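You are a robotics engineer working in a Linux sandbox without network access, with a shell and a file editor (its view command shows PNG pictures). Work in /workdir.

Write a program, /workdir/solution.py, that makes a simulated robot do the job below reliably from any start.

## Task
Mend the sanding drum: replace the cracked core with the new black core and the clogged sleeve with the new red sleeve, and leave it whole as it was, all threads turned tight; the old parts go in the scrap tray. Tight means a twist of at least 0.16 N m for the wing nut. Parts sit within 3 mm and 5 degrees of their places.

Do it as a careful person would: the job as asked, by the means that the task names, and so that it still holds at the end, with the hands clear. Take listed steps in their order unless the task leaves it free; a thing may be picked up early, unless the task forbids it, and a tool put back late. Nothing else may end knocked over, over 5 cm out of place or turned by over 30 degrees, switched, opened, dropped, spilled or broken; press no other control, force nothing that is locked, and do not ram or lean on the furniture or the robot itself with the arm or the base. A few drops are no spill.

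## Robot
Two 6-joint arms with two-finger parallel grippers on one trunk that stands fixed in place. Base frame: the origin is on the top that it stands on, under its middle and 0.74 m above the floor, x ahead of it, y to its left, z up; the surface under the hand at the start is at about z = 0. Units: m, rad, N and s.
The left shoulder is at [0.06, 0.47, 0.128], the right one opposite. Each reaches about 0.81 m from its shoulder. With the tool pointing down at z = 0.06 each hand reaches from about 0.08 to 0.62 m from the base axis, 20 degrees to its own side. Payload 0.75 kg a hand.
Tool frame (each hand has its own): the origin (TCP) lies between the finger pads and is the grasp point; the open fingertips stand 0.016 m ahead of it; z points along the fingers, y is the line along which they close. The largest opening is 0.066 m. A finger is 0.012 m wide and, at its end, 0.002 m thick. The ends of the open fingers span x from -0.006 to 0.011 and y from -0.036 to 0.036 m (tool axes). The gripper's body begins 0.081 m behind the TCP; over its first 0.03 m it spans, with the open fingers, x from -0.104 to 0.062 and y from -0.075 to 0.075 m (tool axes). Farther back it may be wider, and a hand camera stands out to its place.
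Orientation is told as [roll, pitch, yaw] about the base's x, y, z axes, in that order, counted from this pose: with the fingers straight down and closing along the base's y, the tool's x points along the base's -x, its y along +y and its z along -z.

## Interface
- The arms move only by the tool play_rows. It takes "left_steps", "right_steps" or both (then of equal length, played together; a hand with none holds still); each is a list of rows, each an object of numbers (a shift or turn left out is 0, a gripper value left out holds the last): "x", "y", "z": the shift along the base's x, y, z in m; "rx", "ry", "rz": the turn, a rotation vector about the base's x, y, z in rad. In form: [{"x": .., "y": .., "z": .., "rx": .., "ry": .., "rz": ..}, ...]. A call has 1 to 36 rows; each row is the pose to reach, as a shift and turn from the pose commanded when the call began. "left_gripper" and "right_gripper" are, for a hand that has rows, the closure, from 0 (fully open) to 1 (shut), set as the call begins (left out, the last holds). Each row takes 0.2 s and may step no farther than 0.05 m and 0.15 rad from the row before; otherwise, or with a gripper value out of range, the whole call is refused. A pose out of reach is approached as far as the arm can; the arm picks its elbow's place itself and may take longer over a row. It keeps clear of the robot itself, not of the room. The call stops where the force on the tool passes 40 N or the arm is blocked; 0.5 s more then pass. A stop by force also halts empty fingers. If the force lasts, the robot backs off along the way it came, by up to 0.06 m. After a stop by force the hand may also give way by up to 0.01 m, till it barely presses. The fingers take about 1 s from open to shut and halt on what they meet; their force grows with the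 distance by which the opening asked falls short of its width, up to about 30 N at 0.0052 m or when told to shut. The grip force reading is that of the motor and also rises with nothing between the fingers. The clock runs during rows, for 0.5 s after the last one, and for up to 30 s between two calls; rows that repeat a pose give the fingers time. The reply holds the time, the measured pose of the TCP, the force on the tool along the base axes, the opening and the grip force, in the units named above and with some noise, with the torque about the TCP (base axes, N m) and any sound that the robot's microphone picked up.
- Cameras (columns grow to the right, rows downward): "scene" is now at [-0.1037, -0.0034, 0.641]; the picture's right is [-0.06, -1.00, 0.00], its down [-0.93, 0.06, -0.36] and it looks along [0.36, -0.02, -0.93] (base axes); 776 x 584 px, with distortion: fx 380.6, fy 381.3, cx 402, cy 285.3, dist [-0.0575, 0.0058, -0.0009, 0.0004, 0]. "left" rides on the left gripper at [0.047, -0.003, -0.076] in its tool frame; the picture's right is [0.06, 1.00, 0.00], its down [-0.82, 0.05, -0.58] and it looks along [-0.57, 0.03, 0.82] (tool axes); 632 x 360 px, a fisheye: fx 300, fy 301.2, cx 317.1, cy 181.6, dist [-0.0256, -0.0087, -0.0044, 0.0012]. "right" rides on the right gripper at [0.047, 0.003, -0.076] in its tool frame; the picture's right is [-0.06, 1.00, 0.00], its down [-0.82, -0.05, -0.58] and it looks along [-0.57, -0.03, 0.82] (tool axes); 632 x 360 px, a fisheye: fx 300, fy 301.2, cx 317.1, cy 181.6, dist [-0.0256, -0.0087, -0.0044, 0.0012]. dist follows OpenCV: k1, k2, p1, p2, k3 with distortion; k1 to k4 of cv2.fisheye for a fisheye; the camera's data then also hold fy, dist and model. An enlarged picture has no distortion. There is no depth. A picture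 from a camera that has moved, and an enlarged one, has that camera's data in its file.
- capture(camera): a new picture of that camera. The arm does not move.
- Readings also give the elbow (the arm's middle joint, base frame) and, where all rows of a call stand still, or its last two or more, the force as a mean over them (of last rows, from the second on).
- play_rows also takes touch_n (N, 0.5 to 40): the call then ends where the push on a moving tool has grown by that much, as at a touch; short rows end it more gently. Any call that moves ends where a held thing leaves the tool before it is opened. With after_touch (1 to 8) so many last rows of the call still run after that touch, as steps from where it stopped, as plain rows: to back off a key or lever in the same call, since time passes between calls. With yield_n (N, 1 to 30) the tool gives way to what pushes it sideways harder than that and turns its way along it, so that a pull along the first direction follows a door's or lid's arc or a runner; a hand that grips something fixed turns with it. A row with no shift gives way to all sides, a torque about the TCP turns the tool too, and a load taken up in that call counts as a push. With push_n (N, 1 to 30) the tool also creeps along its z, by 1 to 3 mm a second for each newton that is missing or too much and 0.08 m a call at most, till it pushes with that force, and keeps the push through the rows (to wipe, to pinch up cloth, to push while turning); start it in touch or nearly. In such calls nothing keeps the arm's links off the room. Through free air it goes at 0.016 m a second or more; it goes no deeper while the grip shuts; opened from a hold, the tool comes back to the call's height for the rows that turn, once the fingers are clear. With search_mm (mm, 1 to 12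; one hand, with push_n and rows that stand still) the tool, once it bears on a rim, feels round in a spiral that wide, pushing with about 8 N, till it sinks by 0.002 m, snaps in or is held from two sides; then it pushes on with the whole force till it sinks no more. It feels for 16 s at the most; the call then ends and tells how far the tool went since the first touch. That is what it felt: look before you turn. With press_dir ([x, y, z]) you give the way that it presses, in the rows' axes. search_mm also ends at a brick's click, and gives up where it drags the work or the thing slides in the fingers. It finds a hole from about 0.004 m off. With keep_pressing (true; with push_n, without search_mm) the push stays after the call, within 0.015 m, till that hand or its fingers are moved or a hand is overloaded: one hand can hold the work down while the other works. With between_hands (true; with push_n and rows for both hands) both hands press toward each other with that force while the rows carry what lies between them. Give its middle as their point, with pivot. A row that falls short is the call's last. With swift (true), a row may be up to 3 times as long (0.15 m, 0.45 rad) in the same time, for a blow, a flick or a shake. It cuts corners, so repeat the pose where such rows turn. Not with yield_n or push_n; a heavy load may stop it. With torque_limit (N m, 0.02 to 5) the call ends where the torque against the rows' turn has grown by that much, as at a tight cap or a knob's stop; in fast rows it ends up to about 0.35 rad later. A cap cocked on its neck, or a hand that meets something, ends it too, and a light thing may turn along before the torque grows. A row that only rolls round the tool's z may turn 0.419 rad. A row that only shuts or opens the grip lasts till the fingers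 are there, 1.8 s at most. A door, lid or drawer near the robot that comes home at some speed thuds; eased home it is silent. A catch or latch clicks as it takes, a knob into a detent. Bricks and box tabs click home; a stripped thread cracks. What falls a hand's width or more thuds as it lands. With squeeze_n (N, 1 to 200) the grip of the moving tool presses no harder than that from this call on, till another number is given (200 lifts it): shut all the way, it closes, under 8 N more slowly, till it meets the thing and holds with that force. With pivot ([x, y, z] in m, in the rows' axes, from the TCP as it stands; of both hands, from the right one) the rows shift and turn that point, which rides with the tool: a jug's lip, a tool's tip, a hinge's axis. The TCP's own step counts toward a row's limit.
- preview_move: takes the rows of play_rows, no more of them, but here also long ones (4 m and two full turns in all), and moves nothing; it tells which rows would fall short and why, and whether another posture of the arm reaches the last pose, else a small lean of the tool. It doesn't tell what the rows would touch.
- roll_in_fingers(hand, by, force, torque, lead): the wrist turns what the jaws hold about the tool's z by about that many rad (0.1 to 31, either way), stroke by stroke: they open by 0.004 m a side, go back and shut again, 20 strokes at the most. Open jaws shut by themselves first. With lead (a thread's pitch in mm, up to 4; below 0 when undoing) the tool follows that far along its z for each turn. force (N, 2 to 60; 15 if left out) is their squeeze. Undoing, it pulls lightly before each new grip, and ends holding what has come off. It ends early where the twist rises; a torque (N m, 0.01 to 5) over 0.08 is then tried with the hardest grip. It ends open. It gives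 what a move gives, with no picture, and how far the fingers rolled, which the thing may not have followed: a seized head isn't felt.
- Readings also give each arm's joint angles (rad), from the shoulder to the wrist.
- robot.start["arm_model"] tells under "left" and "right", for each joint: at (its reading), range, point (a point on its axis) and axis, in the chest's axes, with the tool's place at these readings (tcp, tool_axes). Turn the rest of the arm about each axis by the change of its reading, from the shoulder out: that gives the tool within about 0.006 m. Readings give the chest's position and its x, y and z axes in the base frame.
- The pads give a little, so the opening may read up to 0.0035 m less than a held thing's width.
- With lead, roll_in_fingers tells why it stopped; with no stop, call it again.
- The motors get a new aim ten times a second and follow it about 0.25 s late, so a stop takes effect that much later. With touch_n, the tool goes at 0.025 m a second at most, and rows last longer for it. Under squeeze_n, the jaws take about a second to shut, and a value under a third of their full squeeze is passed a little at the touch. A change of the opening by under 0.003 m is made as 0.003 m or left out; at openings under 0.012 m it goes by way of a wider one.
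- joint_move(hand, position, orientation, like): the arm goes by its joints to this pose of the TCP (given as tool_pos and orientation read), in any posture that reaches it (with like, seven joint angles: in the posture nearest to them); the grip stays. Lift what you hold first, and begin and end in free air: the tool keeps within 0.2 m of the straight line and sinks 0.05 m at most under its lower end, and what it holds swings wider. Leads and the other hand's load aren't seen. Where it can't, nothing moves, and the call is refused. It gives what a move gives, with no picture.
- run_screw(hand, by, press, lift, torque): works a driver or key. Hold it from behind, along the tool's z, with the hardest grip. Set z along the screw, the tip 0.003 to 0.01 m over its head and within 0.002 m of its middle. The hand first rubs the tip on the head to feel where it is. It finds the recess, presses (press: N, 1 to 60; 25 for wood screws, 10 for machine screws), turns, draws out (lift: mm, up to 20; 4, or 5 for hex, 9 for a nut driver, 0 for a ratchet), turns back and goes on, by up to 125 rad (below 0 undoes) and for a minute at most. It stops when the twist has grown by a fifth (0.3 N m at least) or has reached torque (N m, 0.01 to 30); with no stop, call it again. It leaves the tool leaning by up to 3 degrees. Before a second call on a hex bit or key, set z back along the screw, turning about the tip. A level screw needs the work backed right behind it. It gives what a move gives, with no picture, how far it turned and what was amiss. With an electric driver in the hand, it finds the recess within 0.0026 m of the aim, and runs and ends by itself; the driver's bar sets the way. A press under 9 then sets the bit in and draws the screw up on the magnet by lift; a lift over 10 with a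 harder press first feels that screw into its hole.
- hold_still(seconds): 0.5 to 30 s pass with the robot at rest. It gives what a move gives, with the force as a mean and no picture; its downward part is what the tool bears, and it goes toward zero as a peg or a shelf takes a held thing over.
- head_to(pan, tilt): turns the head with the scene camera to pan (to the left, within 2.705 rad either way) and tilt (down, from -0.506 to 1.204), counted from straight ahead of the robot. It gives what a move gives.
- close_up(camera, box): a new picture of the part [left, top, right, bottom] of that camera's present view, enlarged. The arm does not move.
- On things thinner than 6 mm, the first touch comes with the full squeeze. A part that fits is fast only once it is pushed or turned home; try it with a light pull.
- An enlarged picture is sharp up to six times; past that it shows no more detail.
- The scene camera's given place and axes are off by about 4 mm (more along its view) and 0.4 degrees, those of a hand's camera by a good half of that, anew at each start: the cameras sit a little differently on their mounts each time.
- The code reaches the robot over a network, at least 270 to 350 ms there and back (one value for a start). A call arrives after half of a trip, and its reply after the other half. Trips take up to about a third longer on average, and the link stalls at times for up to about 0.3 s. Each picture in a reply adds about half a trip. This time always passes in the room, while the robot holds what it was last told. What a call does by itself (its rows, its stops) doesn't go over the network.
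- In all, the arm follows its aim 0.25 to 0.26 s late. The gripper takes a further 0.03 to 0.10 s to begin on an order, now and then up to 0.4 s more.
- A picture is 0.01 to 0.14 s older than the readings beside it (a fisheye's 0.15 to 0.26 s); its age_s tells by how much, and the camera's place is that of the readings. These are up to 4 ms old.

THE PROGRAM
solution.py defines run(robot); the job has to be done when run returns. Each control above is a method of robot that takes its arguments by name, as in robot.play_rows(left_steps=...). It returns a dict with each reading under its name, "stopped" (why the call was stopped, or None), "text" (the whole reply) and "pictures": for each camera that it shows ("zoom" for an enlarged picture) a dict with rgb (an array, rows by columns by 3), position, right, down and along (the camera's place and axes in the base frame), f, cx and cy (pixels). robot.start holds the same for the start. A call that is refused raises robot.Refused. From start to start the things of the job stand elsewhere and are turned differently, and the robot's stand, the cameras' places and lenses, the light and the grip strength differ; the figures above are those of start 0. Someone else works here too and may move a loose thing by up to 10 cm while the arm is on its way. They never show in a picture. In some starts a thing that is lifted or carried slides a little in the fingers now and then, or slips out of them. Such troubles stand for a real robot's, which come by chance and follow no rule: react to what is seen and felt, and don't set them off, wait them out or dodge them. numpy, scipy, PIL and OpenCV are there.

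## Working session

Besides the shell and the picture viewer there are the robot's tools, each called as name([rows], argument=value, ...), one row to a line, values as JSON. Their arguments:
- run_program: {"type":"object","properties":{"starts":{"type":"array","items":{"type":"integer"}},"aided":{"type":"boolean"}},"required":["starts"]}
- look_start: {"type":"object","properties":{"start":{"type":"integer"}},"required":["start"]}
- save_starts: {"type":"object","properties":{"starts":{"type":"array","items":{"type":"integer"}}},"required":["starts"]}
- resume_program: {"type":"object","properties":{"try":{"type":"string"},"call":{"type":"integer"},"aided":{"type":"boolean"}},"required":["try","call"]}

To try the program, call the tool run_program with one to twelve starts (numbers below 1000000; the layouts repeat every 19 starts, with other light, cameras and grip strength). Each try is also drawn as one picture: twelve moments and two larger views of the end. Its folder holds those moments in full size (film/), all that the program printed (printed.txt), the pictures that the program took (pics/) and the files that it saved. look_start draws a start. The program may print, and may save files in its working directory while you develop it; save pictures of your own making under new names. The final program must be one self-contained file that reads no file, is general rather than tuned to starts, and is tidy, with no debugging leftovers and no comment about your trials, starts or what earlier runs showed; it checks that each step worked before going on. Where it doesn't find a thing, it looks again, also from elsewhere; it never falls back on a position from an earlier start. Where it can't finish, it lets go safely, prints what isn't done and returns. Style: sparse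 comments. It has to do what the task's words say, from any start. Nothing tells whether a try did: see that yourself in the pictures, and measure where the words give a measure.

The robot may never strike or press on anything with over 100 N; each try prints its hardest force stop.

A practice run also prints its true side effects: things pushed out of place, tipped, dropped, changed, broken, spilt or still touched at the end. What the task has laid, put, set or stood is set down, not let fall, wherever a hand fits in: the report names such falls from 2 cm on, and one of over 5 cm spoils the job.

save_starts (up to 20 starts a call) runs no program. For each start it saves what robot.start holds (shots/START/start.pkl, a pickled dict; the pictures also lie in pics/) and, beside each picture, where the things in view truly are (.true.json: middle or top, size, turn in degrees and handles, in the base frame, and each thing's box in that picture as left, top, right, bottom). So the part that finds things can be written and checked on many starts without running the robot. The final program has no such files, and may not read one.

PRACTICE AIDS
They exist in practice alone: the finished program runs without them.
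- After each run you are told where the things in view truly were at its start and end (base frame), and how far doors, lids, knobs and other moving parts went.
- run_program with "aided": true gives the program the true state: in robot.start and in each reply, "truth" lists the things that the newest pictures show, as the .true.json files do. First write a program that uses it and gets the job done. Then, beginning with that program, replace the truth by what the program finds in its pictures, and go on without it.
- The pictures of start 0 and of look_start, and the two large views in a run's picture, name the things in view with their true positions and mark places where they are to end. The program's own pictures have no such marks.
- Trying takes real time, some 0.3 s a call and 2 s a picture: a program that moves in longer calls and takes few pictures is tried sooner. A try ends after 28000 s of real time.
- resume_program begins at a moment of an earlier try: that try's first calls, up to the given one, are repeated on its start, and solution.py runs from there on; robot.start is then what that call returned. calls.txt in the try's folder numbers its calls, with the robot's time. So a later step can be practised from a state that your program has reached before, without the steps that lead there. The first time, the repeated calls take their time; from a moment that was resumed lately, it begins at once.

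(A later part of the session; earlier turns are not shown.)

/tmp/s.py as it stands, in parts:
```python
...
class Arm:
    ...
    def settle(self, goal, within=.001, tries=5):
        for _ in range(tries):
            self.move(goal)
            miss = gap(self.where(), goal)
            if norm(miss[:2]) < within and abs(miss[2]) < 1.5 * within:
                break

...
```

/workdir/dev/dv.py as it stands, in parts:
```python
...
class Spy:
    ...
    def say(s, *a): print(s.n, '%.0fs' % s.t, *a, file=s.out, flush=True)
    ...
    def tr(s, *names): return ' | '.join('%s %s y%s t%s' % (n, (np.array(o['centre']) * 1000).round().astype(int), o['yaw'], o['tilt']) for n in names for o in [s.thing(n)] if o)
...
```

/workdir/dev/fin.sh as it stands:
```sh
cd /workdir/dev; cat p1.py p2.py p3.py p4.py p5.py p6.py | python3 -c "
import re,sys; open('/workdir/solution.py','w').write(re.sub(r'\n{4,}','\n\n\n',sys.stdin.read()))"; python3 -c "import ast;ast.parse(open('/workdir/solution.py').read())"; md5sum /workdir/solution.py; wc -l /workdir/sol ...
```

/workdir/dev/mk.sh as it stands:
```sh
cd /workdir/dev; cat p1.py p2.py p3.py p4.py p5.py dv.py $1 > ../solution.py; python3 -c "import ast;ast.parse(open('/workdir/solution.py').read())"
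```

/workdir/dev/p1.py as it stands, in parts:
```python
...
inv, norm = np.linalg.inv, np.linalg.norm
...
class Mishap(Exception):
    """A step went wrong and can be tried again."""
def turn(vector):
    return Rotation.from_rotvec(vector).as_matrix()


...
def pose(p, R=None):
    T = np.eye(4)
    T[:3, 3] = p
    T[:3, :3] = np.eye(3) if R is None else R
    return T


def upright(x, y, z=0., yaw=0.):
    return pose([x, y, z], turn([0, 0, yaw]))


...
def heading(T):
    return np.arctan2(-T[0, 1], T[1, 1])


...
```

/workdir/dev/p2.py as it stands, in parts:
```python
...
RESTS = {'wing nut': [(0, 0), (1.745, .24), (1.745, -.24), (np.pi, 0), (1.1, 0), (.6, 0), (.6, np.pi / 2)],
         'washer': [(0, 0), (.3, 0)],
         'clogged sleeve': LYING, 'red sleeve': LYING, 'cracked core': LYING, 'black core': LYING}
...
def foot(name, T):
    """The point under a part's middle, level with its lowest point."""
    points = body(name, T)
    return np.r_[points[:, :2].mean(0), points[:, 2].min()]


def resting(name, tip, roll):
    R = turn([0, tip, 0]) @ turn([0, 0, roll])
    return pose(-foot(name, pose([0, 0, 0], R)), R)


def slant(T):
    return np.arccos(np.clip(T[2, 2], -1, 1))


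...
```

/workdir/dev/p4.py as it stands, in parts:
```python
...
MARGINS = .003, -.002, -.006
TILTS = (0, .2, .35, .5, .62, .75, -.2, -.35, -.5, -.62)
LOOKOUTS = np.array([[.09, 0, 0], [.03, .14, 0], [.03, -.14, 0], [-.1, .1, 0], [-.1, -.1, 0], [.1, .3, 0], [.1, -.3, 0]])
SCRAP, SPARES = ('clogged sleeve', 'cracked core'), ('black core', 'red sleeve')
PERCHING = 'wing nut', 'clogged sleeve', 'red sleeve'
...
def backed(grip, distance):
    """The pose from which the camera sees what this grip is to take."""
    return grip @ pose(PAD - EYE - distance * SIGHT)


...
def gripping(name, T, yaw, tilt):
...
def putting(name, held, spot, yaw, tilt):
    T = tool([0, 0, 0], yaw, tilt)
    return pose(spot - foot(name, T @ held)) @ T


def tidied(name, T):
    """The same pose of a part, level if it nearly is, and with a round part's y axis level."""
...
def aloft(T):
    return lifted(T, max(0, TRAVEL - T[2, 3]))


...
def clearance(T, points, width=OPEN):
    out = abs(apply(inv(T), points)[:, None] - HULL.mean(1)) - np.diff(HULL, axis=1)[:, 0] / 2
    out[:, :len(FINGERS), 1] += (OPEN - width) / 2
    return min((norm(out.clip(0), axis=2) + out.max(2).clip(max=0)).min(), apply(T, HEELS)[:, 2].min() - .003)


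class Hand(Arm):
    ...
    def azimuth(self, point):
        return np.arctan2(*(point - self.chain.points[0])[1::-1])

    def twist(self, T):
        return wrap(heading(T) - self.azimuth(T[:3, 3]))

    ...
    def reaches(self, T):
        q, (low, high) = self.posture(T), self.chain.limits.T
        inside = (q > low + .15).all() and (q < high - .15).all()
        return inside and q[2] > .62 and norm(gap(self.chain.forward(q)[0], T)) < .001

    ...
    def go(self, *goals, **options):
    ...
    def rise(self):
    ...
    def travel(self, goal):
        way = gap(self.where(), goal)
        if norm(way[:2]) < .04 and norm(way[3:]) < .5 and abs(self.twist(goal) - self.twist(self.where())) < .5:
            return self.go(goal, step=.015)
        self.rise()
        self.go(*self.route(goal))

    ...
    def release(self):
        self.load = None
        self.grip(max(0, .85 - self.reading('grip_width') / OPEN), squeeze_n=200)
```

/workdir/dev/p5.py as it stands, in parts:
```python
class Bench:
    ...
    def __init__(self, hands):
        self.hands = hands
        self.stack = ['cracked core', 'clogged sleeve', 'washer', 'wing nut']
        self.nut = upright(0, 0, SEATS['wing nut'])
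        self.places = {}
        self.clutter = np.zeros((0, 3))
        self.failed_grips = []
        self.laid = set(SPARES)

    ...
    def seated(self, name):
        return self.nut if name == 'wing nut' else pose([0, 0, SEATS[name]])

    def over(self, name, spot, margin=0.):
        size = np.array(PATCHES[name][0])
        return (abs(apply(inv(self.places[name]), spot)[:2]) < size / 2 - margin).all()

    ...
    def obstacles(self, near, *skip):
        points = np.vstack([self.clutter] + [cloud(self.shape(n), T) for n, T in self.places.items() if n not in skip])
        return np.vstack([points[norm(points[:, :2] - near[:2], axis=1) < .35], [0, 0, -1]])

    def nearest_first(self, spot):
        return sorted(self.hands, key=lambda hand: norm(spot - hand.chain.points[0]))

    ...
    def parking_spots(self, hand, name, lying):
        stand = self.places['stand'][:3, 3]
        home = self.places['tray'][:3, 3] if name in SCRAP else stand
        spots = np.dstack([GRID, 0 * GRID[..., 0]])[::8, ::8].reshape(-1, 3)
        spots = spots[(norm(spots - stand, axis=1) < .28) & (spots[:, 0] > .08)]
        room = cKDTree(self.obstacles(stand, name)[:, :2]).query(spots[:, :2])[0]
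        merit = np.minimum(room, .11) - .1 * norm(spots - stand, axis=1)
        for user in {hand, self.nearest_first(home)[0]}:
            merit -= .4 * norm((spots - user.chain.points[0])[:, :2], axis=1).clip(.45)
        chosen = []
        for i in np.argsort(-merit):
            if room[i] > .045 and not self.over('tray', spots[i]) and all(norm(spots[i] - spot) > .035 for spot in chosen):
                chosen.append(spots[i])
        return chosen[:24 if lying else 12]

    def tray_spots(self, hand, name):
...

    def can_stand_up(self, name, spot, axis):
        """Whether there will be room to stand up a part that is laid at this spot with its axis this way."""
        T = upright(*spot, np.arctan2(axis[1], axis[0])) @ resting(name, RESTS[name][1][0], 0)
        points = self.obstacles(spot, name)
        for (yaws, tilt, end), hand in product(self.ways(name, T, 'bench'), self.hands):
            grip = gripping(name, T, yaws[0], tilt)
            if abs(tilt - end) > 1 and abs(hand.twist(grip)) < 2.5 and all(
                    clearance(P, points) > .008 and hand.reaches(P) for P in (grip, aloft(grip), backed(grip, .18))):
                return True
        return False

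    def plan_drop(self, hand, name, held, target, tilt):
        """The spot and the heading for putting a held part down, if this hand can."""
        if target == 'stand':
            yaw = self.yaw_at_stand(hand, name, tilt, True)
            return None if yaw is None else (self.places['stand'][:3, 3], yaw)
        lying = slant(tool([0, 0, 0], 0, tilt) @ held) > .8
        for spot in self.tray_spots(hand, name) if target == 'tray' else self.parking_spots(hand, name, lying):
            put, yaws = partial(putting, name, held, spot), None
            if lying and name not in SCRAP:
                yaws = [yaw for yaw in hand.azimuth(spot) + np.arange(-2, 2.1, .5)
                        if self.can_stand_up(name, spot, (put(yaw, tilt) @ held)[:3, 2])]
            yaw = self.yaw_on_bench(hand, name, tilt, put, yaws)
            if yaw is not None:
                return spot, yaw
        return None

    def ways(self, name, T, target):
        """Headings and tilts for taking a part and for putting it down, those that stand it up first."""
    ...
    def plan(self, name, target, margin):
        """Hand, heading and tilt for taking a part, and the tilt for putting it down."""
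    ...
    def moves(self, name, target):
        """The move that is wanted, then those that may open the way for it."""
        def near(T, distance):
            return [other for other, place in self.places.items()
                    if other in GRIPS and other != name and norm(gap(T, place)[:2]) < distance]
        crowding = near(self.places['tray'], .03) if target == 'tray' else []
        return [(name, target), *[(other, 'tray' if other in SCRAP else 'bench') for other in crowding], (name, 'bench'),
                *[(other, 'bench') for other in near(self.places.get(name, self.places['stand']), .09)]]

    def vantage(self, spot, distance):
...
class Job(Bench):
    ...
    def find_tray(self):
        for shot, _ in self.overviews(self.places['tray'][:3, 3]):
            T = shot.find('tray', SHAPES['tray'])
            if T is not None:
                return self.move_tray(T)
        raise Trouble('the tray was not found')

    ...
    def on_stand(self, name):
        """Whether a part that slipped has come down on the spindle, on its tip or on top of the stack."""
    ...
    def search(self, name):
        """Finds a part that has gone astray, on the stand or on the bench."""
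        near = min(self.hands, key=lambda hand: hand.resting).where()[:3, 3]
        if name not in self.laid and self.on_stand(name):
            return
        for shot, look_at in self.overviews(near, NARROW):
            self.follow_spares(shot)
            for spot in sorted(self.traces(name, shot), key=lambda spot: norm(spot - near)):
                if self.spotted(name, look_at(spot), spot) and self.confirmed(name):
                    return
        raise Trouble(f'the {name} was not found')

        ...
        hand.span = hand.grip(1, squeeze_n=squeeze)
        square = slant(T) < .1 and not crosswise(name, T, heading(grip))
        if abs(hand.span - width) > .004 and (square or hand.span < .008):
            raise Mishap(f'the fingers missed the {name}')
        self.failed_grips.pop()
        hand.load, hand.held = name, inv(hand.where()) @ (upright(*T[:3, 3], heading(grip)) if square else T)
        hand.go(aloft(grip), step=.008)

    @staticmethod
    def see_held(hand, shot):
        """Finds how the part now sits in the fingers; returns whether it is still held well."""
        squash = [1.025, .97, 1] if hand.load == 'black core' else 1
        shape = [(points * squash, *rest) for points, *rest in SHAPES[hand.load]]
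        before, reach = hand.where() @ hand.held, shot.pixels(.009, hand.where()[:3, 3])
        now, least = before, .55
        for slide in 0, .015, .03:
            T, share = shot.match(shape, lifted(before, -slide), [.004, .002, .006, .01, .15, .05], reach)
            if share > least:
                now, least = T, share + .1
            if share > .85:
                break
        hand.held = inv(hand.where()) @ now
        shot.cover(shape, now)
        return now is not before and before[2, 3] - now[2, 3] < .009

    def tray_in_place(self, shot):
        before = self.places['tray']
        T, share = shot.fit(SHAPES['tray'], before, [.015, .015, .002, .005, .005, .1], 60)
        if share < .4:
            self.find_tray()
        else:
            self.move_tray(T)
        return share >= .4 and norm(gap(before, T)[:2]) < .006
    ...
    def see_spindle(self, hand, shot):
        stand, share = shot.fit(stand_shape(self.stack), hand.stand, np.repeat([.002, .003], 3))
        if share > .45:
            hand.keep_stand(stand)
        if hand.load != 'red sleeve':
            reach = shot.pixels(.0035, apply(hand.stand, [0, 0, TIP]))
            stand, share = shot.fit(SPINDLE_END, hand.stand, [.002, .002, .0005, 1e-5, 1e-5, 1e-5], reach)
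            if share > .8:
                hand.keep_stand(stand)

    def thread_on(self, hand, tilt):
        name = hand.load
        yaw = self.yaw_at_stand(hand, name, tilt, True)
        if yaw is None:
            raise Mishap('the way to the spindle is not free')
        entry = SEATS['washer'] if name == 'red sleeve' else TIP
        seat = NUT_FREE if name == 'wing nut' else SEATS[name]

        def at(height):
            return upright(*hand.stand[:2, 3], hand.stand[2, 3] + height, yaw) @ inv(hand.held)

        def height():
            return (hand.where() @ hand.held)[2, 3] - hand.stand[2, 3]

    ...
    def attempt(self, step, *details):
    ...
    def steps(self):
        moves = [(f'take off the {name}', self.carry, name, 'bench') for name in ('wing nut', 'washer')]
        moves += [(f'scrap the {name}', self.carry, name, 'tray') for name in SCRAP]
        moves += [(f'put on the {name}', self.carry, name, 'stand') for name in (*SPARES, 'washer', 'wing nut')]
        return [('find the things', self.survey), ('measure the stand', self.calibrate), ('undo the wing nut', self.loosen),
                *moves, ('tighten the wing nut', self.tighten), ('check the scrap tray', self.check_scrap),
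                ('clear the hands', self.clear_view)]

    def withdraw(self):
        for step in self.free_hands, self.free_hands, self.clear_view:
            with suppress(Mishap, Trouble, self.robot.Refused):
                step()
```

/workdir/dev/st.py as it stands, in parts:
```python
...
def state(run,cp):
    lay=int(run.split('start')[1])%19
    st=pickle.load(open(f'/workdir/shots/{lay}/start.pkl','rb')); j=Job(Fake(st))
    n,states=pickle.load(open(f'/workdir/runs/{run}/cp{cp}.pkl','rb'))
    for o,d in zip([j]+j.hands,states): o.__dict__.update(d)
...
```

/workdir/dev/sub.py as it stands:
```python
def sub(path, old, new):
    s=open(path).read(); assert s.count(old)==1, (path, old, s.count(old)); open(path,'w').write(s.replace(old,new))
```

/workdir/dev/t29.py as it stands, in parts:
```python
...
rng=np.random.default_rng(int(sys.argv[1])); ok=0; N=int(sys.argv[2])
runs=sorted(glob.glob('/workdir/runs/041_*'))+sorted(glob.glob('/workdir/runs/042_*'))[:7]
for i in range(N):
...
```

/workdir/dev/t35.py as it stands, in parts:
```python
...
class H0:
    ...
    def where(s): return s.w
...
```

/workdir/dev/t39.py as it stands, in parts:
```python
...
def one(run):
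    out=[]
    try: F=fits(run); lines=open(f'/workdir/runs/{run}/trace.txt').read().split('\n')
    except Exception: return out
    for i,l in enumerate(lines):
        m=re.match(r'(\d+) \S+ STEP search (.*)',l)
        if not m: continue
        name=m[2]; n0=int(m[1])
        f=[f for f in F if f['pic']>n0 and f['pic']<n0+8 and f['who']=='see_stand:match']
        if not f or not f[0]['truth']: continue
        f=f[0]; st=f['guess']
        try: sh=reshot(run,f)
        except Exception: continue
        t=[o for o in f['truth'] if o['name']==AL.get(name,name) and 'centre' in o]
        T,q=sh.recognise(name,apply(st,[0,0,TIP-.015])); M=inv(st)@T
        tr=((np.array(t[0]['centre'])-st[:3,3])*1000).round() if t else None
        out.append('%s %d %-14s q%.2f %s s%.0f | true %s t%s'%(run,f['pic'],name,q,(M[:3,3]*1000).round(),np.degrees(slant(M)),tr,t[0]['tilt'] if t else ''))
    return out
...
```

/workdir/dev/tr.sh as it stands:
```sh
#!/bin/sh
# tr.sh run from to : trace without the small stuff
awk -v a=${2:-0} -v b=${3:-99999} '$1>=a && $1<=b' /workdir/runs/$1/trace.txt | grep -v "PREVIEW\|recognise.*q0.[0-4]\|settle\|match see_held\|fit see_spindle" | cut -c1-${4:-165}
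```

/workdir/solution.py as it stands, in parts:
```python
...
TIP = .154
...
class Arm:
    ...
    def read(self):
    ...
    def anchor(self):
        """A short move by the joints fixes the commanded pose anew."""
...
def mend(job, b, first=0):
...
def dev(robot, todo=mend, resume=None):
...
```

```bash
cd /workdir/dev; cat > /tmp/ed.py <<'EOF'
import sys; sys.path.insert(0,'/workdir/dev')
from sub import sub
sub('p5.py','''        if name not in self.laid and self.on_stand(name):
            return
''','''        if name not in self.laid and self.on_stand(name):
            return
        self.find_tray()
''')
sub('p5.py','''        return chosen[:24 if lying else 12]
''','''        if name in SCRAP:
            chosen = sorted(chosen[:30], key=lambda spot: not self.can_scrap(name, pose(spot)))
        return chosen[:24 if lying else 12]
''')
sub('p5.py','''    def can_stand_up(self, name, spot, axis):
        """Whether there will be room to stand up a part that is laid at this spot with its axis this way."""
        T = upright(*spot, np.arctan2(axis[1], axis[0])) @ resting(name, RESTS[name][1][0], 0)
        points = self.obstacles(spot, name)
        for (yaws, tilt, end), hand in product(self.ways(name, T, 'bench'), self.hands):
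            grip = gripping(name, T, yaws[0], tilt)
            if abs(tilt - end) > 1 and abs(hand.twist(grip)) < 2.5 and all(
                    clearance(P, points) > .008 and hand.reaches(P) for P in (grip, aloft(grip), backed(grip, .18))):
                return True
        return False
''','''    @staticmethod
    def can_grip(hand, grip, points):
        return abs(hand.twist(grip)) < 2.5 and all(
            clearance(T, points) > .008 and hand.reaches(T) for T in (grip, aloft(grip), backed(grip, .18)))

    def can_scrap(self, name, T):
        """Whether the hand by the tray will be able to take a part that stands like this."""
        hand, points = self.nearest_first(self.places['tray'][:3, 3])[0], self.obstacles(T[:3, 3], name)
        return any(self.can_grip(hand, gripping(name, T, hand.azimuth(T[:3, 3]), tilt), points) for tilt in TILTS)

    def can_stand_up(self, name, spot, axis):
        """Whether there will be room to stand up a part that is laid at this spot with its axis this way."""
        T = upright(*spot, np.arctan2(axis[1], axis[0])) @ resting(name, RESTS[name][1][0], 0)
        points = self.obstacles(spot, name)
        return any(abs(tilt - end) > 1 and self.can_grip(hand, gripping(name, T, yaws[0], tilt), points)
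                   for (yaws, tilt, end), hand in product(self.ways(name, T, 'bench'), self.hands))
''')
EOF
python3 /tmp/ed.py; cat st.py; cat > t40.py <<'EOF'
"""handover of scrap: t40.py"""
from st import *
rng=np.random.default_rng(int(sys.argv[1])); ok=0; N=int(sys.argv[2])
runs=['048_start133']+[p.split('/')[-1] for p in sorted(glob.glob('/workdir/runs/041_*'))+sorted(glob.glob('/workdir/runs/046_*'))[:7]]
for i in range(N):
    run=runs[i%len(runs)]
    n=[int(l.split()[0]) for l in open(f'/workdir/runs/{run}/trace.txt') if 'STEP carry cracked core' in l][0]
    j=state(run,n); name='cracked core'; j.stack=[]
    pts=cKDTree(j.obstacles(np.array([.2,0,0]))[:,:2]); S=j.places['stand'][:3,3]
    far=-np.sign(j.places['tray'][1,3])
    while 1:
        w=np.array([rng.uniform(.02,.4),far*rng.uniform(.17,.36),0])
        if pts.query(w[:2])[0]>.04: break
    if i==0: w=np.array([.035,.186,0])
    j.places[name]=pose(w) if i==0 or rng.random()<.5 else upright(*w,rng.uniform(0,6.28))@resting(name,*RESTS[name][1])
    t0=time.time(); line=''; done=False
    for k in range(4):
        p=None
        for m in MARGINS:
            for nm,target in j.moves(name,'tray'):
                p=j.plan(nm,target,m)
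                if p: break
            if p: break
        if not p: line+=' NONE'; break
        h,yaw,tilt,end=p; T=j.places.pop(nm); held=inv(gripping(nm,T,yaw,tilt))@T
        spot,y2=j.plan_drop(h,nm,held,target,end); P=putting(nm,held,spot,y2,end)@held
        j.places[nm]=upright(*foot(nm,P),heading(P)) if slant(P)<.5 else tidied(nm,P)
        line+=' | %s %s %s%s'%(h.side[0],target,(spot[:2]*100).round(),'' if nm==name else nm)
        if target=='tray' and nm==name: done=True; break
    ok+=done; print(run[4:],(S[:2]*100).round(),(w[:2]*100).round(),line,'OK' if done else 'FAIL','%.0fs'%(time.time()-t0),flush=True)
print(ok,N)
EOF
OMP_NUM_THREADS=1 timeout 560 python3 t40.py 1 20
```

```text
"""planner state from a checkpoint"""
from t7 import *
def state(run,cp):
    lay=int(run.split('start')[1])%19
    st=pickle.load(open(f'/workdir/shots/{lay}/start.pkl','rb')); j=Job(Fake(st))
    n,states=pickle.load(open(f'/workdir/runs/{run}/cp{cp}.pkl','rb'))
    for o,d in zip([j]+j.hands,states): o.__dict__.update(d)
    for h in j.hands: h.resting=True
    return j
def lastcp(run): return max(int(p.split('cp')[-1][:-4]) for p in glob.glob(f'/workdir/runs/{run}/cp*.pkl'))
start133 [20. -1.] [ 4. 19.]  | l bench [11. 15.] | l bench [11. 15.] | l bench [11. 15.] | l bench [11. 15.] FAIL 67s
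start81 [25.  4.] [14. 25.]  | l bench [ 9. 19.] | l bench [ 9. 19.] | l bench [ 9. 19.] | l bench [ 9. 19.] FAIL 71s
start82 [25. -6.] [23. 18.]  | l bench [19. 11.] | r tray [ 33. -37.] OK 17s
start83 [24.  9.] [15. 32.]  | l bench [17. -3.] | r tray [  9. -22.] OK 12s
start84 [30. -6.] [19. 20.]  | r tray [ 34. -38.] OK 5s
start85 [25.  4.] [10. 22.]  | l bench [  9. -15.] | r tray [ 23. -26.] OK 13s
start86 [30.  4.] [20. 36.]  | l bench [17. -1.] | r tray [ 19. -18.] OK 11s
start87 [25. -6.] [ 8. 35.]  | l bench [19.  7.] | r tray [ 19. -28.] OK 25s
start88 [30.  4.] [26. 32.]  | l bench [13. -5.] | r tray [ 26. -20.] OK 10s
start89 [30. -1.] [ 4. 27.]  | l bench [17.  3.] | r tray [ 20. -32.] OK 12s
start90 [30.  9.] [ 4. 29.]  | l bench [17. -7.] | r tray [ 35. -18.] OK 10s
start91 [20.  9.] [12. 33.]  | l bench [19. -5.] | r tray [ 12. -24.] OK 11s
start92 [30.  9.] [33. 30.]  | l bench [17. -3.] | r tray [ 35. -23.] OK 12s
start117 [15.  9.] [ 5. 33.]  | l bench [15. -7.] | r tray [ 21. -29.] OK 14s
start118 [20.  8.] [26. 32.]  | l bench [17. -3.] | r tray [ 26. -30.] OK 11s
start119 [25.  4.] [ 3. 30.]  | l bench [13. -3.] | r tray [ 17. -25.] OK 10s
start120 [25. -6.] [36. 30.]  | l bench [19. 11.] | r tray [ 33. -37.] OK 12s
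start121 [25.  9.] [31. 21.]  | l bench [15. -1.] | r tray [ 10. -22.] OK 9s
start122 [30. -6.] [33. 20.]  | l bench [19. -1.] | r tray [ 34. -38.] OK 10s
start123 [25.  4.] [ 9. 25.]  | l bench [19. -7.] | r tray [ 23. -26.] OK 15s
18 20
```

```bash
cd /workdir/dev; cat > t41.py <<'EOF'
from st import *
for run in sys.argv[1:]:
    n=[int(l.split()[0]) for l in open(f'/workdir/runs/{run}/trace.txt') if 'STEP carry cracked core' in l][0]
    j=state(run,n); name='cracked core'; j.stack=[]
    print(run,{k:(v[:2,3]*100).round() for k,v in j.places.items()})
    pts=cKDTree(j.obstacles(np.array([.2,0,0]))[:,:2]); L,R=j.hands
    ys=np.arange(.21,-.22,-.02); print('    '+' '.join('%3d'%round(y*100) for y in ys))
    for x in np.arange(.39,.04,-.02):
        line='%3d '%round(x*100)
        for y in ys:
            w=np.array([x,y,0]); room=pts.query(w[:2])[0]
            if room<.035 or j.over('tray',w): line+='  # '; continue
            P=j.obstacles(w,name); s=''
            for h in L,R:
                t=[k for k,tw in enumerate((0,.5,-.5,1,-1,1.5,-1.5)) if any(j.can_grip(h,gripping(name,pose(w),h.azimuth(w)+tw,t),P) for t in TILTS[:6])][:1]
                s+='.' if not t else h.side[0].upper() if t[0]==0 else h.side[0]
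            line+=('-' if room<.045 else ' ')+s+' '
        print(line,flush=True)
EOF
(OMP_NUM_THREADS=1 timeout 570 python3 t41.py 048_start133 > /tmp/o1 &  OMP_NUM_THREADS=1 timeout 570 python3 t41.py 041_start81 > /tmp/o2; wait); cat /tmp/o1 /tmp/o2
```

```text
048_start133 {'stand': array([20., -1.]), 'tray': array([ 16., -27.]), 'black core': array([18., 30.]), 'red sleeve': array([ 1., 25.]), 'wing nut': array([ 9., -9.]), 'washer': array([ 19., -13.]), 'clogged sleeve': array([ 17., -24.])}
     21  19  17  15  13  11   9   7   5   3   1  -1  -3  -5  -7  -9 -11 -13 -15 -17 -19 -21
 39  L. -l.   #   #   #   #   #   #   #   #   #   #   #   #   #   #   #   #   #   #   #   # 
 37  L. -L.   #   #   #   #   #   #   #   #   #   #   #   #   #   #   #   #   #   #   #   # 
 35  L. -L.   #   #   #   #   #   #   #   #   #   #   #   #   #   #   #   #   #   #   #   # 
 33  L.  L.   #   #   #   #   #   #   #   #   #   #   #   #   #   #   #   #   #   #   #   # 
 31  L.  L.   #   #   #   #   #   #   #   #   #   #   #   #   #   #   #   #   #   #   #   # 
 29  L.  L. -L.   #   #   #   #   #   #   #   #   # -..   #   # -.r -.r -.r -.r -.R  .R  .R 
 27  L.  L.  L. -L.   #   # -.. -..   #   #   #   #   #   #   # -.r  .R  .R  .R  .R -.R   # 
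 25  L.  L.  L.  L.  L.  L. -L.   #   #   #   #   #   #   #   #   # -.R   # -.r -.R   #   # 
 23  L.  L.  L.  L.  L.  L. -L.   #   #   #   #   #   #   #   #   #   #   #   #   #   #   # 
 21  L.  L.  L.  L.  L.  L. -L.   #   #   #   #   #   #   #   #   #   #   #   #   #   #   # 
 19  L.  L.  L.  L.  L.  L. -L.   #   #   #   #   #   #   #   #   #   #   #   #   #   #   # 
 17  L.  L.  L.  L.  L.  L. -L.   #   #   #   #   #   #   #   #   #   #   #   #   #   #   # 
 15  L.  L.  L.  L.  L.  L. -L.   #   #   #   #   #   #   #   #   #   #   #   #   #   #   # 
 13  L.  L.  L.  L.  L.  L.  L. -L.   #   #   #   #   #   #   #   #   # -..   #   #   #   # 
 11  L.  L.  Lr  L.  L.  L.  L.  L.  L.  l.  ..  .. -..   #   #   #   #   #   #   #   #   # 
  9  L.  L.  Lr  L.  L.  L.  L.  L. -l.   #   #   #   #   #   #   #   #   # -.R   #   #   # 
  7  l.  L.  L.  L.  L.  L.  L. -L.   #   #   #   #   #   #   #   #   #   # -.R -.r   #   # 
  5   #  L.  L.  L.  L.  L. -L.   #   #   #   #   #   #   #   #   #   #   #  .R  .r  .r  .r 
041_start81 {'stand': array([25.,  4.]), 'tray': array([ 18., -22.]), 'black core': array([20., 16.]), 'red sleeve': array([35., 35.]), 'wing nut': array([31., 19.]), 'washer': array([13.,  7.]), 'clogged sleeve': array([ 20., -19.])}
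     21  19  17  15  13  11   9   7   5   3   1  -1  -3  -5  -7  -9 -11 -13 -15 -17 -19 -21
 39  L.  L. -L.   #   #   #   #   #   #   #   #   #   #   #   #   #   #   #   #   #   #   # 
 37  l. -l. -L.   #   #   #   #   #   #   #   #   #   #   #   #   #   #   #   #   #   #   # 
 35   #   #   #   #   #   #   #   #   #   #   #   #   #   #   #   #   #   #   #   #   # -.r 
 33   #   #   #   #   #   #   #   # -..   #   #   #   # -.r -.r -.r -.r -.R  .R  .R  .r  .R 
 31   #   #   #   #   #   #   #   #   #   #   #   #   # -.R  .R  .R  .R  .R -.R   # -.r  .r 
 29   #   #   #   #   #   #   #   #   #   #   #   #   #   #  .R  .R  .R -.R   #   #   #   # 
 27   #   #   # -l.   #   #   #   #   #   #   #   #   #   #  .R  .R  .R   #   #   #   #   # 
 25 -l.   #   #   #   #   #   #   #   #   #   #   #   #   #  .R  .R -.R   #   #   #   #   # 
 23   #   #   #   #   #   #   #   #   #   #   #   #   #   #  .R  .R   #   #   #   #   #   # 
 21   #   #   #   #   #   #   #   #   #   #   #   #   #   #  .R -.R   #   #   #   #   #   # 
 19   #   #   #   #   #   #   #   #   #   #   #   #   # -lR  lR   #   #   #   #   #   #   # 
 17 -L.   #   #   #   #   #   #   #   #   # -l. -.r -lR  LR  LR   #   #   #   #   #   #   # 
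 15  L. -L.   #   # -l.   #   #   #   #   # -LR  .R  lR  lR  lR   #   #   #   #   #   #   # 
 13  L.  L.  l.  l. -l.   #   #   #   #   #   #  .r  .R  lR  lR -.r   #   #   #   #   #   # 
 11  L.  L.  L.  L. -Lr   #   #   #   #   # -l.  .r  .r  lR  .R  .r  .r -.r   #   #   #   # 
  9  L.  L.  Lr  L.  L.   #   #   #   #   #   #   #   # -lR  .R  lR  .R  .r  .r -.r   #   # 
  7  L.  L.  L.  L.  L.  L. -l. -l.   #   #   #   #   #   # -.R  .R  lR  .R  .R  .R  .r -.r 
  5  L.  L.  L.  L.  L.  L. -L.   #   #   #   #   #   #   #   #  .R  .R  lR  .R  .R  .R  .R 
```

```bash
cd /workdir/dev; cat > /tmp/ed.py <<'EOF'
import sys; sys.path.insert(0,'/workdir/dev')
from sub import sub
sub('p5.py','''        if name in SCRAP:
            chosen = sorted(chosen[:30], key=lambda spot: not self.can_scrap(name, pose(spot)))
''','')
s=open('p5.py').read()
a=s.index("    @staticmethod\n    def can_grip"); b=s.index("    def plan_drop")
o=open('old/final_045.py').read()
c=o.index("    def can_stand_up"); d=o.index("    def plan_drop")
open('p5.py','w').write(s[:a]+o[c:d]+s[b:])
sub('p5.py','''        self.stack = ['cracked core', 'clogged sleeve', 'washer', 'wing nut']
''','''        self.stack = list(OLD_STACK)
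''')
sub('p4.py','''SCRAP, SPARES = ''','''OLD_STACK = ['cracked core', 'clogged sleeve', 'washer', 'wing nut']
SCRAP, SPARES = ''')
sub('p5.py','''        """The move that is wanted, then those that may open the way for it."""
''','''        """The move that is wanted, then those that may open the way for it; scrap can change hands on the spindle."""
''')
sub('p5.py','''        crowding = near(self.places['tray'], .03) if target == 'tray' else []
        return [(name, target), *[(other, 'tray' if other in SCRAP else 'bench') for other in crowding], (name, 'bench'),
                *[(other, 'bench') for other in near(self.places.get(name, self.places['stand']), .09)]]
''','''        moves = [(name, target)]
        if target == 'tray':
            moves += [(other, 'tray' if other in SCRAP else 'bench') for other in near(self.places['tray'], .03)]
            if self.stack == OLD_STACK[:OLD_STACK.index(name)]:
                moves.append((name, 'stand'))
        return moves + [(other, 'bench') for other in [name] + near(self.places.get(name, self.places['stand']), .09)]
''')
sub('p5.py','''        if hand.load != 'red sleeve':
''','''        if 'sleeve' not in hand.load:
''')
sub('p5.py','''if name == 'red sleeve' else TIP''','''if 'sleeve' in name else TIP''')
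EOF
python3 /tmp/ed.py; python3 - <<'EOF'
s=open('/workdir/dev/t40.py').read()
s=s.replace("T=j.places.pop(nm);","T=j.places['stand']@j.seated(nm) if nm in j.stack else j.places.pop(nm); j.stack=[];")
s=s.replace("        line+=' | %s %s","        if target=='stand': j.stack=[nm]; del j.places[nm]\n        line+=' | %s %s")
open('/workdir/dev/t40.py','w').write(s)
EOF
sh fin.sh; diff old/final_047.py ../solution.py; OMP_NUM_THREADS=1 timeout 560 python3 t40.py 1 20
```

```text
051637e7f7e017884e86e53865e71046  /workdir/solution.py
1411 /workdir/solution.py
528a529
> OLD_STACK = ['cracked core', 'clogged sleeve', 'washer', 'wing nut']
753c754
<         self.stack = ['cracked core', 'clogged sleeve', 'washer', 'wing nut']
---
>         self.stack = list(OLD_STACK)
936c937
<         """The move that is wanted, then those that may open the way for it."""
---
>         """The move that is wanted, then those that may open the way for it; scrap can change hands on the spindle."""
940,942c941,946
<         crowding = near(self.places['tray'], .03) if target == 'tray' else []
<         return [(name, target), *[(other, 'tray' if other in SCRAP else 'bench') for other in crowding], (name, 'bench'),
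<                 *[(other, 'bench') for other in near(self.places.get(name, self.places['stand']), .09)]]
---
>         moves = [(name, target)]
>         if target == 'tray':
>             moves += [(other, 'tray' if other in SCRAP else 'bench') for other in near(self.places['tray'], .03)]
>             if self.stack == OLD_STACK[:OLD_STACK.index(name)]:
>                 moves.append((name, 'stand'))
>         return moves + [(other, 'bench') for other in [name] + near(self.places.get(name, self.places['stand']), .09)]
1041c1045
<         """Whether a part that slipped has come down on the spindle or on top of the stack."""
---
>         """Whether a part that slipped has come down on the spindle, on its tip or on top of the stack."""
1043,1051c1047,1057
<         if name in PERCHING:
<             self.clear_view(but=hand)
<             hand.travel(self.stand_view(hand, *view))
<             if self.spotted(name, hand.look(), apply(hand.stand, [0, 0, top_of(self.stack) - .005])):
<                 miss = inv(hand.stand) @ self.places[name]
<                 if norm(miss[:2, 3]) < .004 and miss[2, 3] < SEATS[name] + .025:
<                     del self.places[name]
<                 elif self.confirmed(name):
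<                     return True
---
>         self.clear_view(but=hand)
>         hand.travel(self.stand_view(hand, *view))
>         height = top_of(self.stack) - .005 if name in PERCHING else TIP - .015
>         if self.spotted(name, hand.look(), apply(hand.stand, [0, 0, height])):
>             at = (inv(hand.stand) @ self.places[name])[:3, 3]
>             on_top = norm(at[:2]) > .004 or at[2] > SEATS[name] + .025
>             on_tip = norm(at - [0, 0, TIP - .005]) < .01
>             if not (on_top if name in PERCHING else on_tip):
>                 del self.places[name]
>             elif self.confirmed(name):
>                 return True
1058a1065
>         self.find_tray()
1286c1293
<         if hand.load != 'red sleeve':
---
>         if 'sleeve' not in hand.load:
1297c1304
<         entry = SEATS['washer'] if name == 'red sleeve' else TIP
---
>         entry = SEATS['washer'] if 'sleeve' in name else TIP
start133 [20. -1.] [ 4. 19.]  | l stand [20. -1.] | r tray [ 15. -31.] OK 10s
start81 [25.  4.] [14. 25.]  | l bench [ 9. 19.] | l stand [25.  4.] | r tray [ 17. -25.] OK 21s
start82 [25. -6.] [23. 18.]  | l bench [15.  9.] | r tray [ 33. -37.] OK 12s
start83 [24.  9.] [15. 32.]  | l stand [24.  9.] | r tray [  9. -22.] OK 10s
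start84 [30. -6.] [19. 20.]  | r tray [ 34. -38.] OK 4s
start85 [25.  4.] [10. 22.]  | l bench [  9. -15.] | r tray [ 23. -26.] OK 8s
start86 [30.  4.] [20. 36.]  | l bench [13. -1.] | r tray [ 19. -18.] OK 6s
start87 [25. -6.] [ 8. 35.]  | l bench [15.  7.] | r tray [ 19. -28.] OK 21s
start88 [30.  4.] [26. 32.]  | l bench [13. -5.] | r tray [ 26. -20.] OK 6s
start89 [30. -1.] [ 4. 27.]  | l stand [30. -1.] | r tray [ 20. -32.] OK 8s
start90 [30.  9.] [ 4. 29.]  | l bench [17. -7.] | r tray [ 35. -18.] OK 7s
start91 [20.  9.] [12. 33.]  | l bench [13. -3.] | r tray [ 12. -24.] OK 9s
start92 [30.  9.] [33. 30.]  | l bench [17. -3.] | r tray [ 35. -23.] OK 8s
start117 [15.  9.] [ 5. 33.]  | l bench [15. -7.] | r tray [ 21. -29.] OK 10s
start118 [20.  8.] [26. 32.]  | l bench [17. -3.] | r tray [ 26. -30.] OK 9s
start119 [25.  4.] [ 3. 30.]  | l bench [13.  3.] | r tray [ 17. -25.] OK 8s
start120 [25. -6.] [36. 30.]  | l stand [25. -6.] | r tray [ 33. -37.] OK 8s
start121 [25.  9.] [31. 21.]  | l bench [15. -1.] | r tray [ 10. -22.] OK 8s
start122 [30. -6.] [33. 20.]  | l stand [30. -6.] | r tray [ 34. -38.] OK 9s
start123 [25.  4.] [ 9. 25.]  | l stand [25.  4.] | r tray [ 23. -26.] OK 10s
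20 20
```

```bash
cd /workdir/dev; grep "STEP carry washer bench" ../runs/048_start129/trace.txt; N=$(grep -m1 "STEP carry washer bench" ../runs/048_start129/trace.txt | cut -d' ' -f1); cat > e21.py <<EOF
def todo(job, b):
    job.stack = ['cracked core', 'clogged sleeve']
    for hand in job.hands: hand.command = hand.read(); hand.anchor()
    job.hands[0].resting = False
    mend(job, b, 4)
def run(robot):
    dev(robot, todo, '048_start129/cp$N')
EOF
sh mk.sh e21.py; tail -3 ../solution.py
```

```text
99 229s STEP carry washer bench
    mend(job, b, 4)
def run(robot):
    dev(robot, todo, '048_start129/cp99')
```

resume_program(try="047_start129", call=113, aided=true)

```text
start 129: the program ran to its end; ended at 808 s after 284 calls; force stops 0; side effects: none; picture: runs/049_start129/film.png
truly, at the start (base frame, m): guide wheel middle [0.2, 0.09, 0.068], turned -90.0 degrees; black core middle [0.085, 0.151, 0.025], turned -11.0 degrees; red sleeve middle [0.102, 0.263, 0.025], turned 56.0 degrees; clamp washer middle [0.2, 0.09, 0.13], turned -90.0 degrees; wing nut middle [0.2, 0.09, 0.149], turned -90.0 degrees; clogged sleeve middle [0.2, 0.09, 0.099], turned -90.0 degrees; scrap tray top [0.141, -0.205, 0.004], turned -115.0 degrees; leaflet middle [0.461, 0.185, 0.133], turned -74.0 degrees; scrap tray middle [0.141, -0.205, 0.018], turned -115.0 degrees
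truly, at the end (base frame, m): guide wheel middle [0.2, 0.089, 0.068], turned -89.0 degrees; black core middle [0.2, 0.09, 0.099], turned -24.0 degrees; red sleeve middle [0.199, 0.091, 0.099], turned 64.0 degrees; clamp washer middle [0.2, 0.09, 0.13], turned -98.0 degrees; wing nut middle [0.2, 0.09, 0.149], turned 27.0 degrees; cracked core middle [0.127, -0.24, 0.029], turned -92.0 degrees; clogged sleeve middle [0.158, -0.169, 0.029], turned -97.0 degrees; scrap tray top [0.141, -0.205, 0.004], turned -115.0 degrees; oil can middle [0.53, 0.62, 0.093], turned -60.0 degrees; leaflet middle [0.461, 0.185, 0.133], turned -74.0 degrees; scrap tray middle [0.141, -0.205, 0.018], turned -115.0 degrees
mended 383 804s
```

```bash
cd /workdir/dev; ./tr.sh 049_start129 0 140 | cut -c1-175; cat > e22.py <<'EOF'
def todo(job, b):
    rng = np.random.default_rng(int(abs(b.start['left_tool_pos'][0]) * 1e6 + abs(b.start['right_force'][0]) * 1e3))
    left = {}
    pick = Job.pick
    def hanging(j, hand, name, yaw, tilt):
        pick(j, hand, name, yaw, tilt)
        if not left.get(name) or slant(hand.where() @ hand.held) > .1: return
        if name == 'washer':
            for _ in range(40):
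                y, t = hand.azimuth(hand.stand[:3, 3]) + rng.uniform(-2, 2), rng.choice([-1, 1]) * rng.uniform(.5, .6)
                at = lambda z: upright(*hand.stand[:2, 3], hand.stand[2, 3] + z, y) @ pose([0, 0, 0], turn([0, t, 0])) @ inv(hand.held)
                if all(hand.reaches(at(z)) and clearance(at(z), j.obstacles(hand.stand[:3, 3], 'stand')) > .01 for z in (TIP, TIP + .05)): break
            else: return
            left[name] -= 1
            hand.travel(at(TIP + .03)); hand.settle(at(TIP + .004), .0007); hand.go(at(TIP - .005), step=.003, learn=False)
            hand.release(); hand.rise()
            b.say('DROP', name, b.tr(name)); print('HUNG', b.tr(name))
            raise Mishap(f'the {name} has left the fingers')
    Job.pick = hanging
    def stray(name):
        far = job.nearest_first(job.places['tray'][:3, 3])[1]
        hands, job.hands = job.hands, job.hands
        near, spots = job.nearest_first, job.parking_spots
        job.nearest_first = lambda spot: [far]
        job.parking_spots = lambda h, n, l: [s for s in spots(h, n, l) if abs(s[1]) > .17]
        job.attempt(job.carry, name, 'bench')
        del job.nearest_first, job.parking_spots
        print('STRAY', b.tr(name))
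    hang, lost = (4, 9)[rng.integers(2)], (5, 6)[rng.integers(2)]
    for i, (title, *step) in enumerate(job.steps()):
        left.clear()
        if i == hang: left['washer'] = 1
        try:
            if i == lost: stray(step[1])
            job.attempt(*step)
        except Trouble as e:
            b.say('TROUBLE', title, e); print('TROUBLE', b.n, title, e); job.withdraw(); return
    print('mended', b.n, '%.0fs' % b.t)
def run(robot):
    dev(robot, todo)
EOF
sh mk.sh e22.py
```

```text
101 257s STEP carry washer bench
101 257s STEP search washer
103 258s     recognise spotted q1.00 [198.7  87.4 148.2] r[-32.7  18.5  61.2] at [199  88 139]
105 262s     match see_part q0.97 [199.   87.4 147.9] r[-27.8  26.   89.1] d [ 0.3  0.  -0.2]
105 262s   see_part washer [200  93 154] y-88.0 t36
105 262s   search [199.   87.4 147.9] r[-27.6  26.3  89.9] foot [199  92 134] washer [200  93 154] y-88.0 t36
107 262s   plan ('washer', 'bench', 0.003) -> left yaw -1.52 tilt 0.00 end -0.60
109 265s     match see_part q0.98 [199.2  88.  147.9] r[-26.1  25.   89.1] d [ 0.2  0.5 -0. ]
109 265s   see_part washer [200  93 154] y-88.0 t36
111 268s     match see_part q0.94 [199.4  87.9 148.1] r[-26.2  25.4  89.2] d [ 0.2 -0.1  0.2]
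111 268s   see_part washer [200  93 154] y-88.0 t36
119 281s   pick l [201.2  88.5 188.6] r[-26.5  25.1  89.1] F[ 2.2 -4.4 -2.8] w0.0501 washer [202  94 195] y-87.0 t36
122 286s   see_held l [228.4 347.8  62.4] r[ -0.9   0.4 116.9] F[ 1.2 -0.7  2.3] w0.0501 washer [226 351  68] y-62.0 t1
127 295s   release l [231.7 349.6   0.5] r[ -1.5   0.6 116.4] F[ 2.5 -2.8 11.4] w0.0501 washer [229 353   6] y-63.0 t0
132 301s     match see_part q0.93 [231.4 349.4   0.6] r[  0.   -0.1 116.5] d [ 1.4 -0.6  0.6]
132 301s   see_part washer [229 353   6] y-63.0 t0
132 301s   carry washer [229 353   6] y-63.0 t0
133 304s STEP carry clogged sleeve tray
139 312s   plan ('clogged sleeve', 'tray', 0.003) -> right yaw 1.33 tilt 0.35 end 0.35
```

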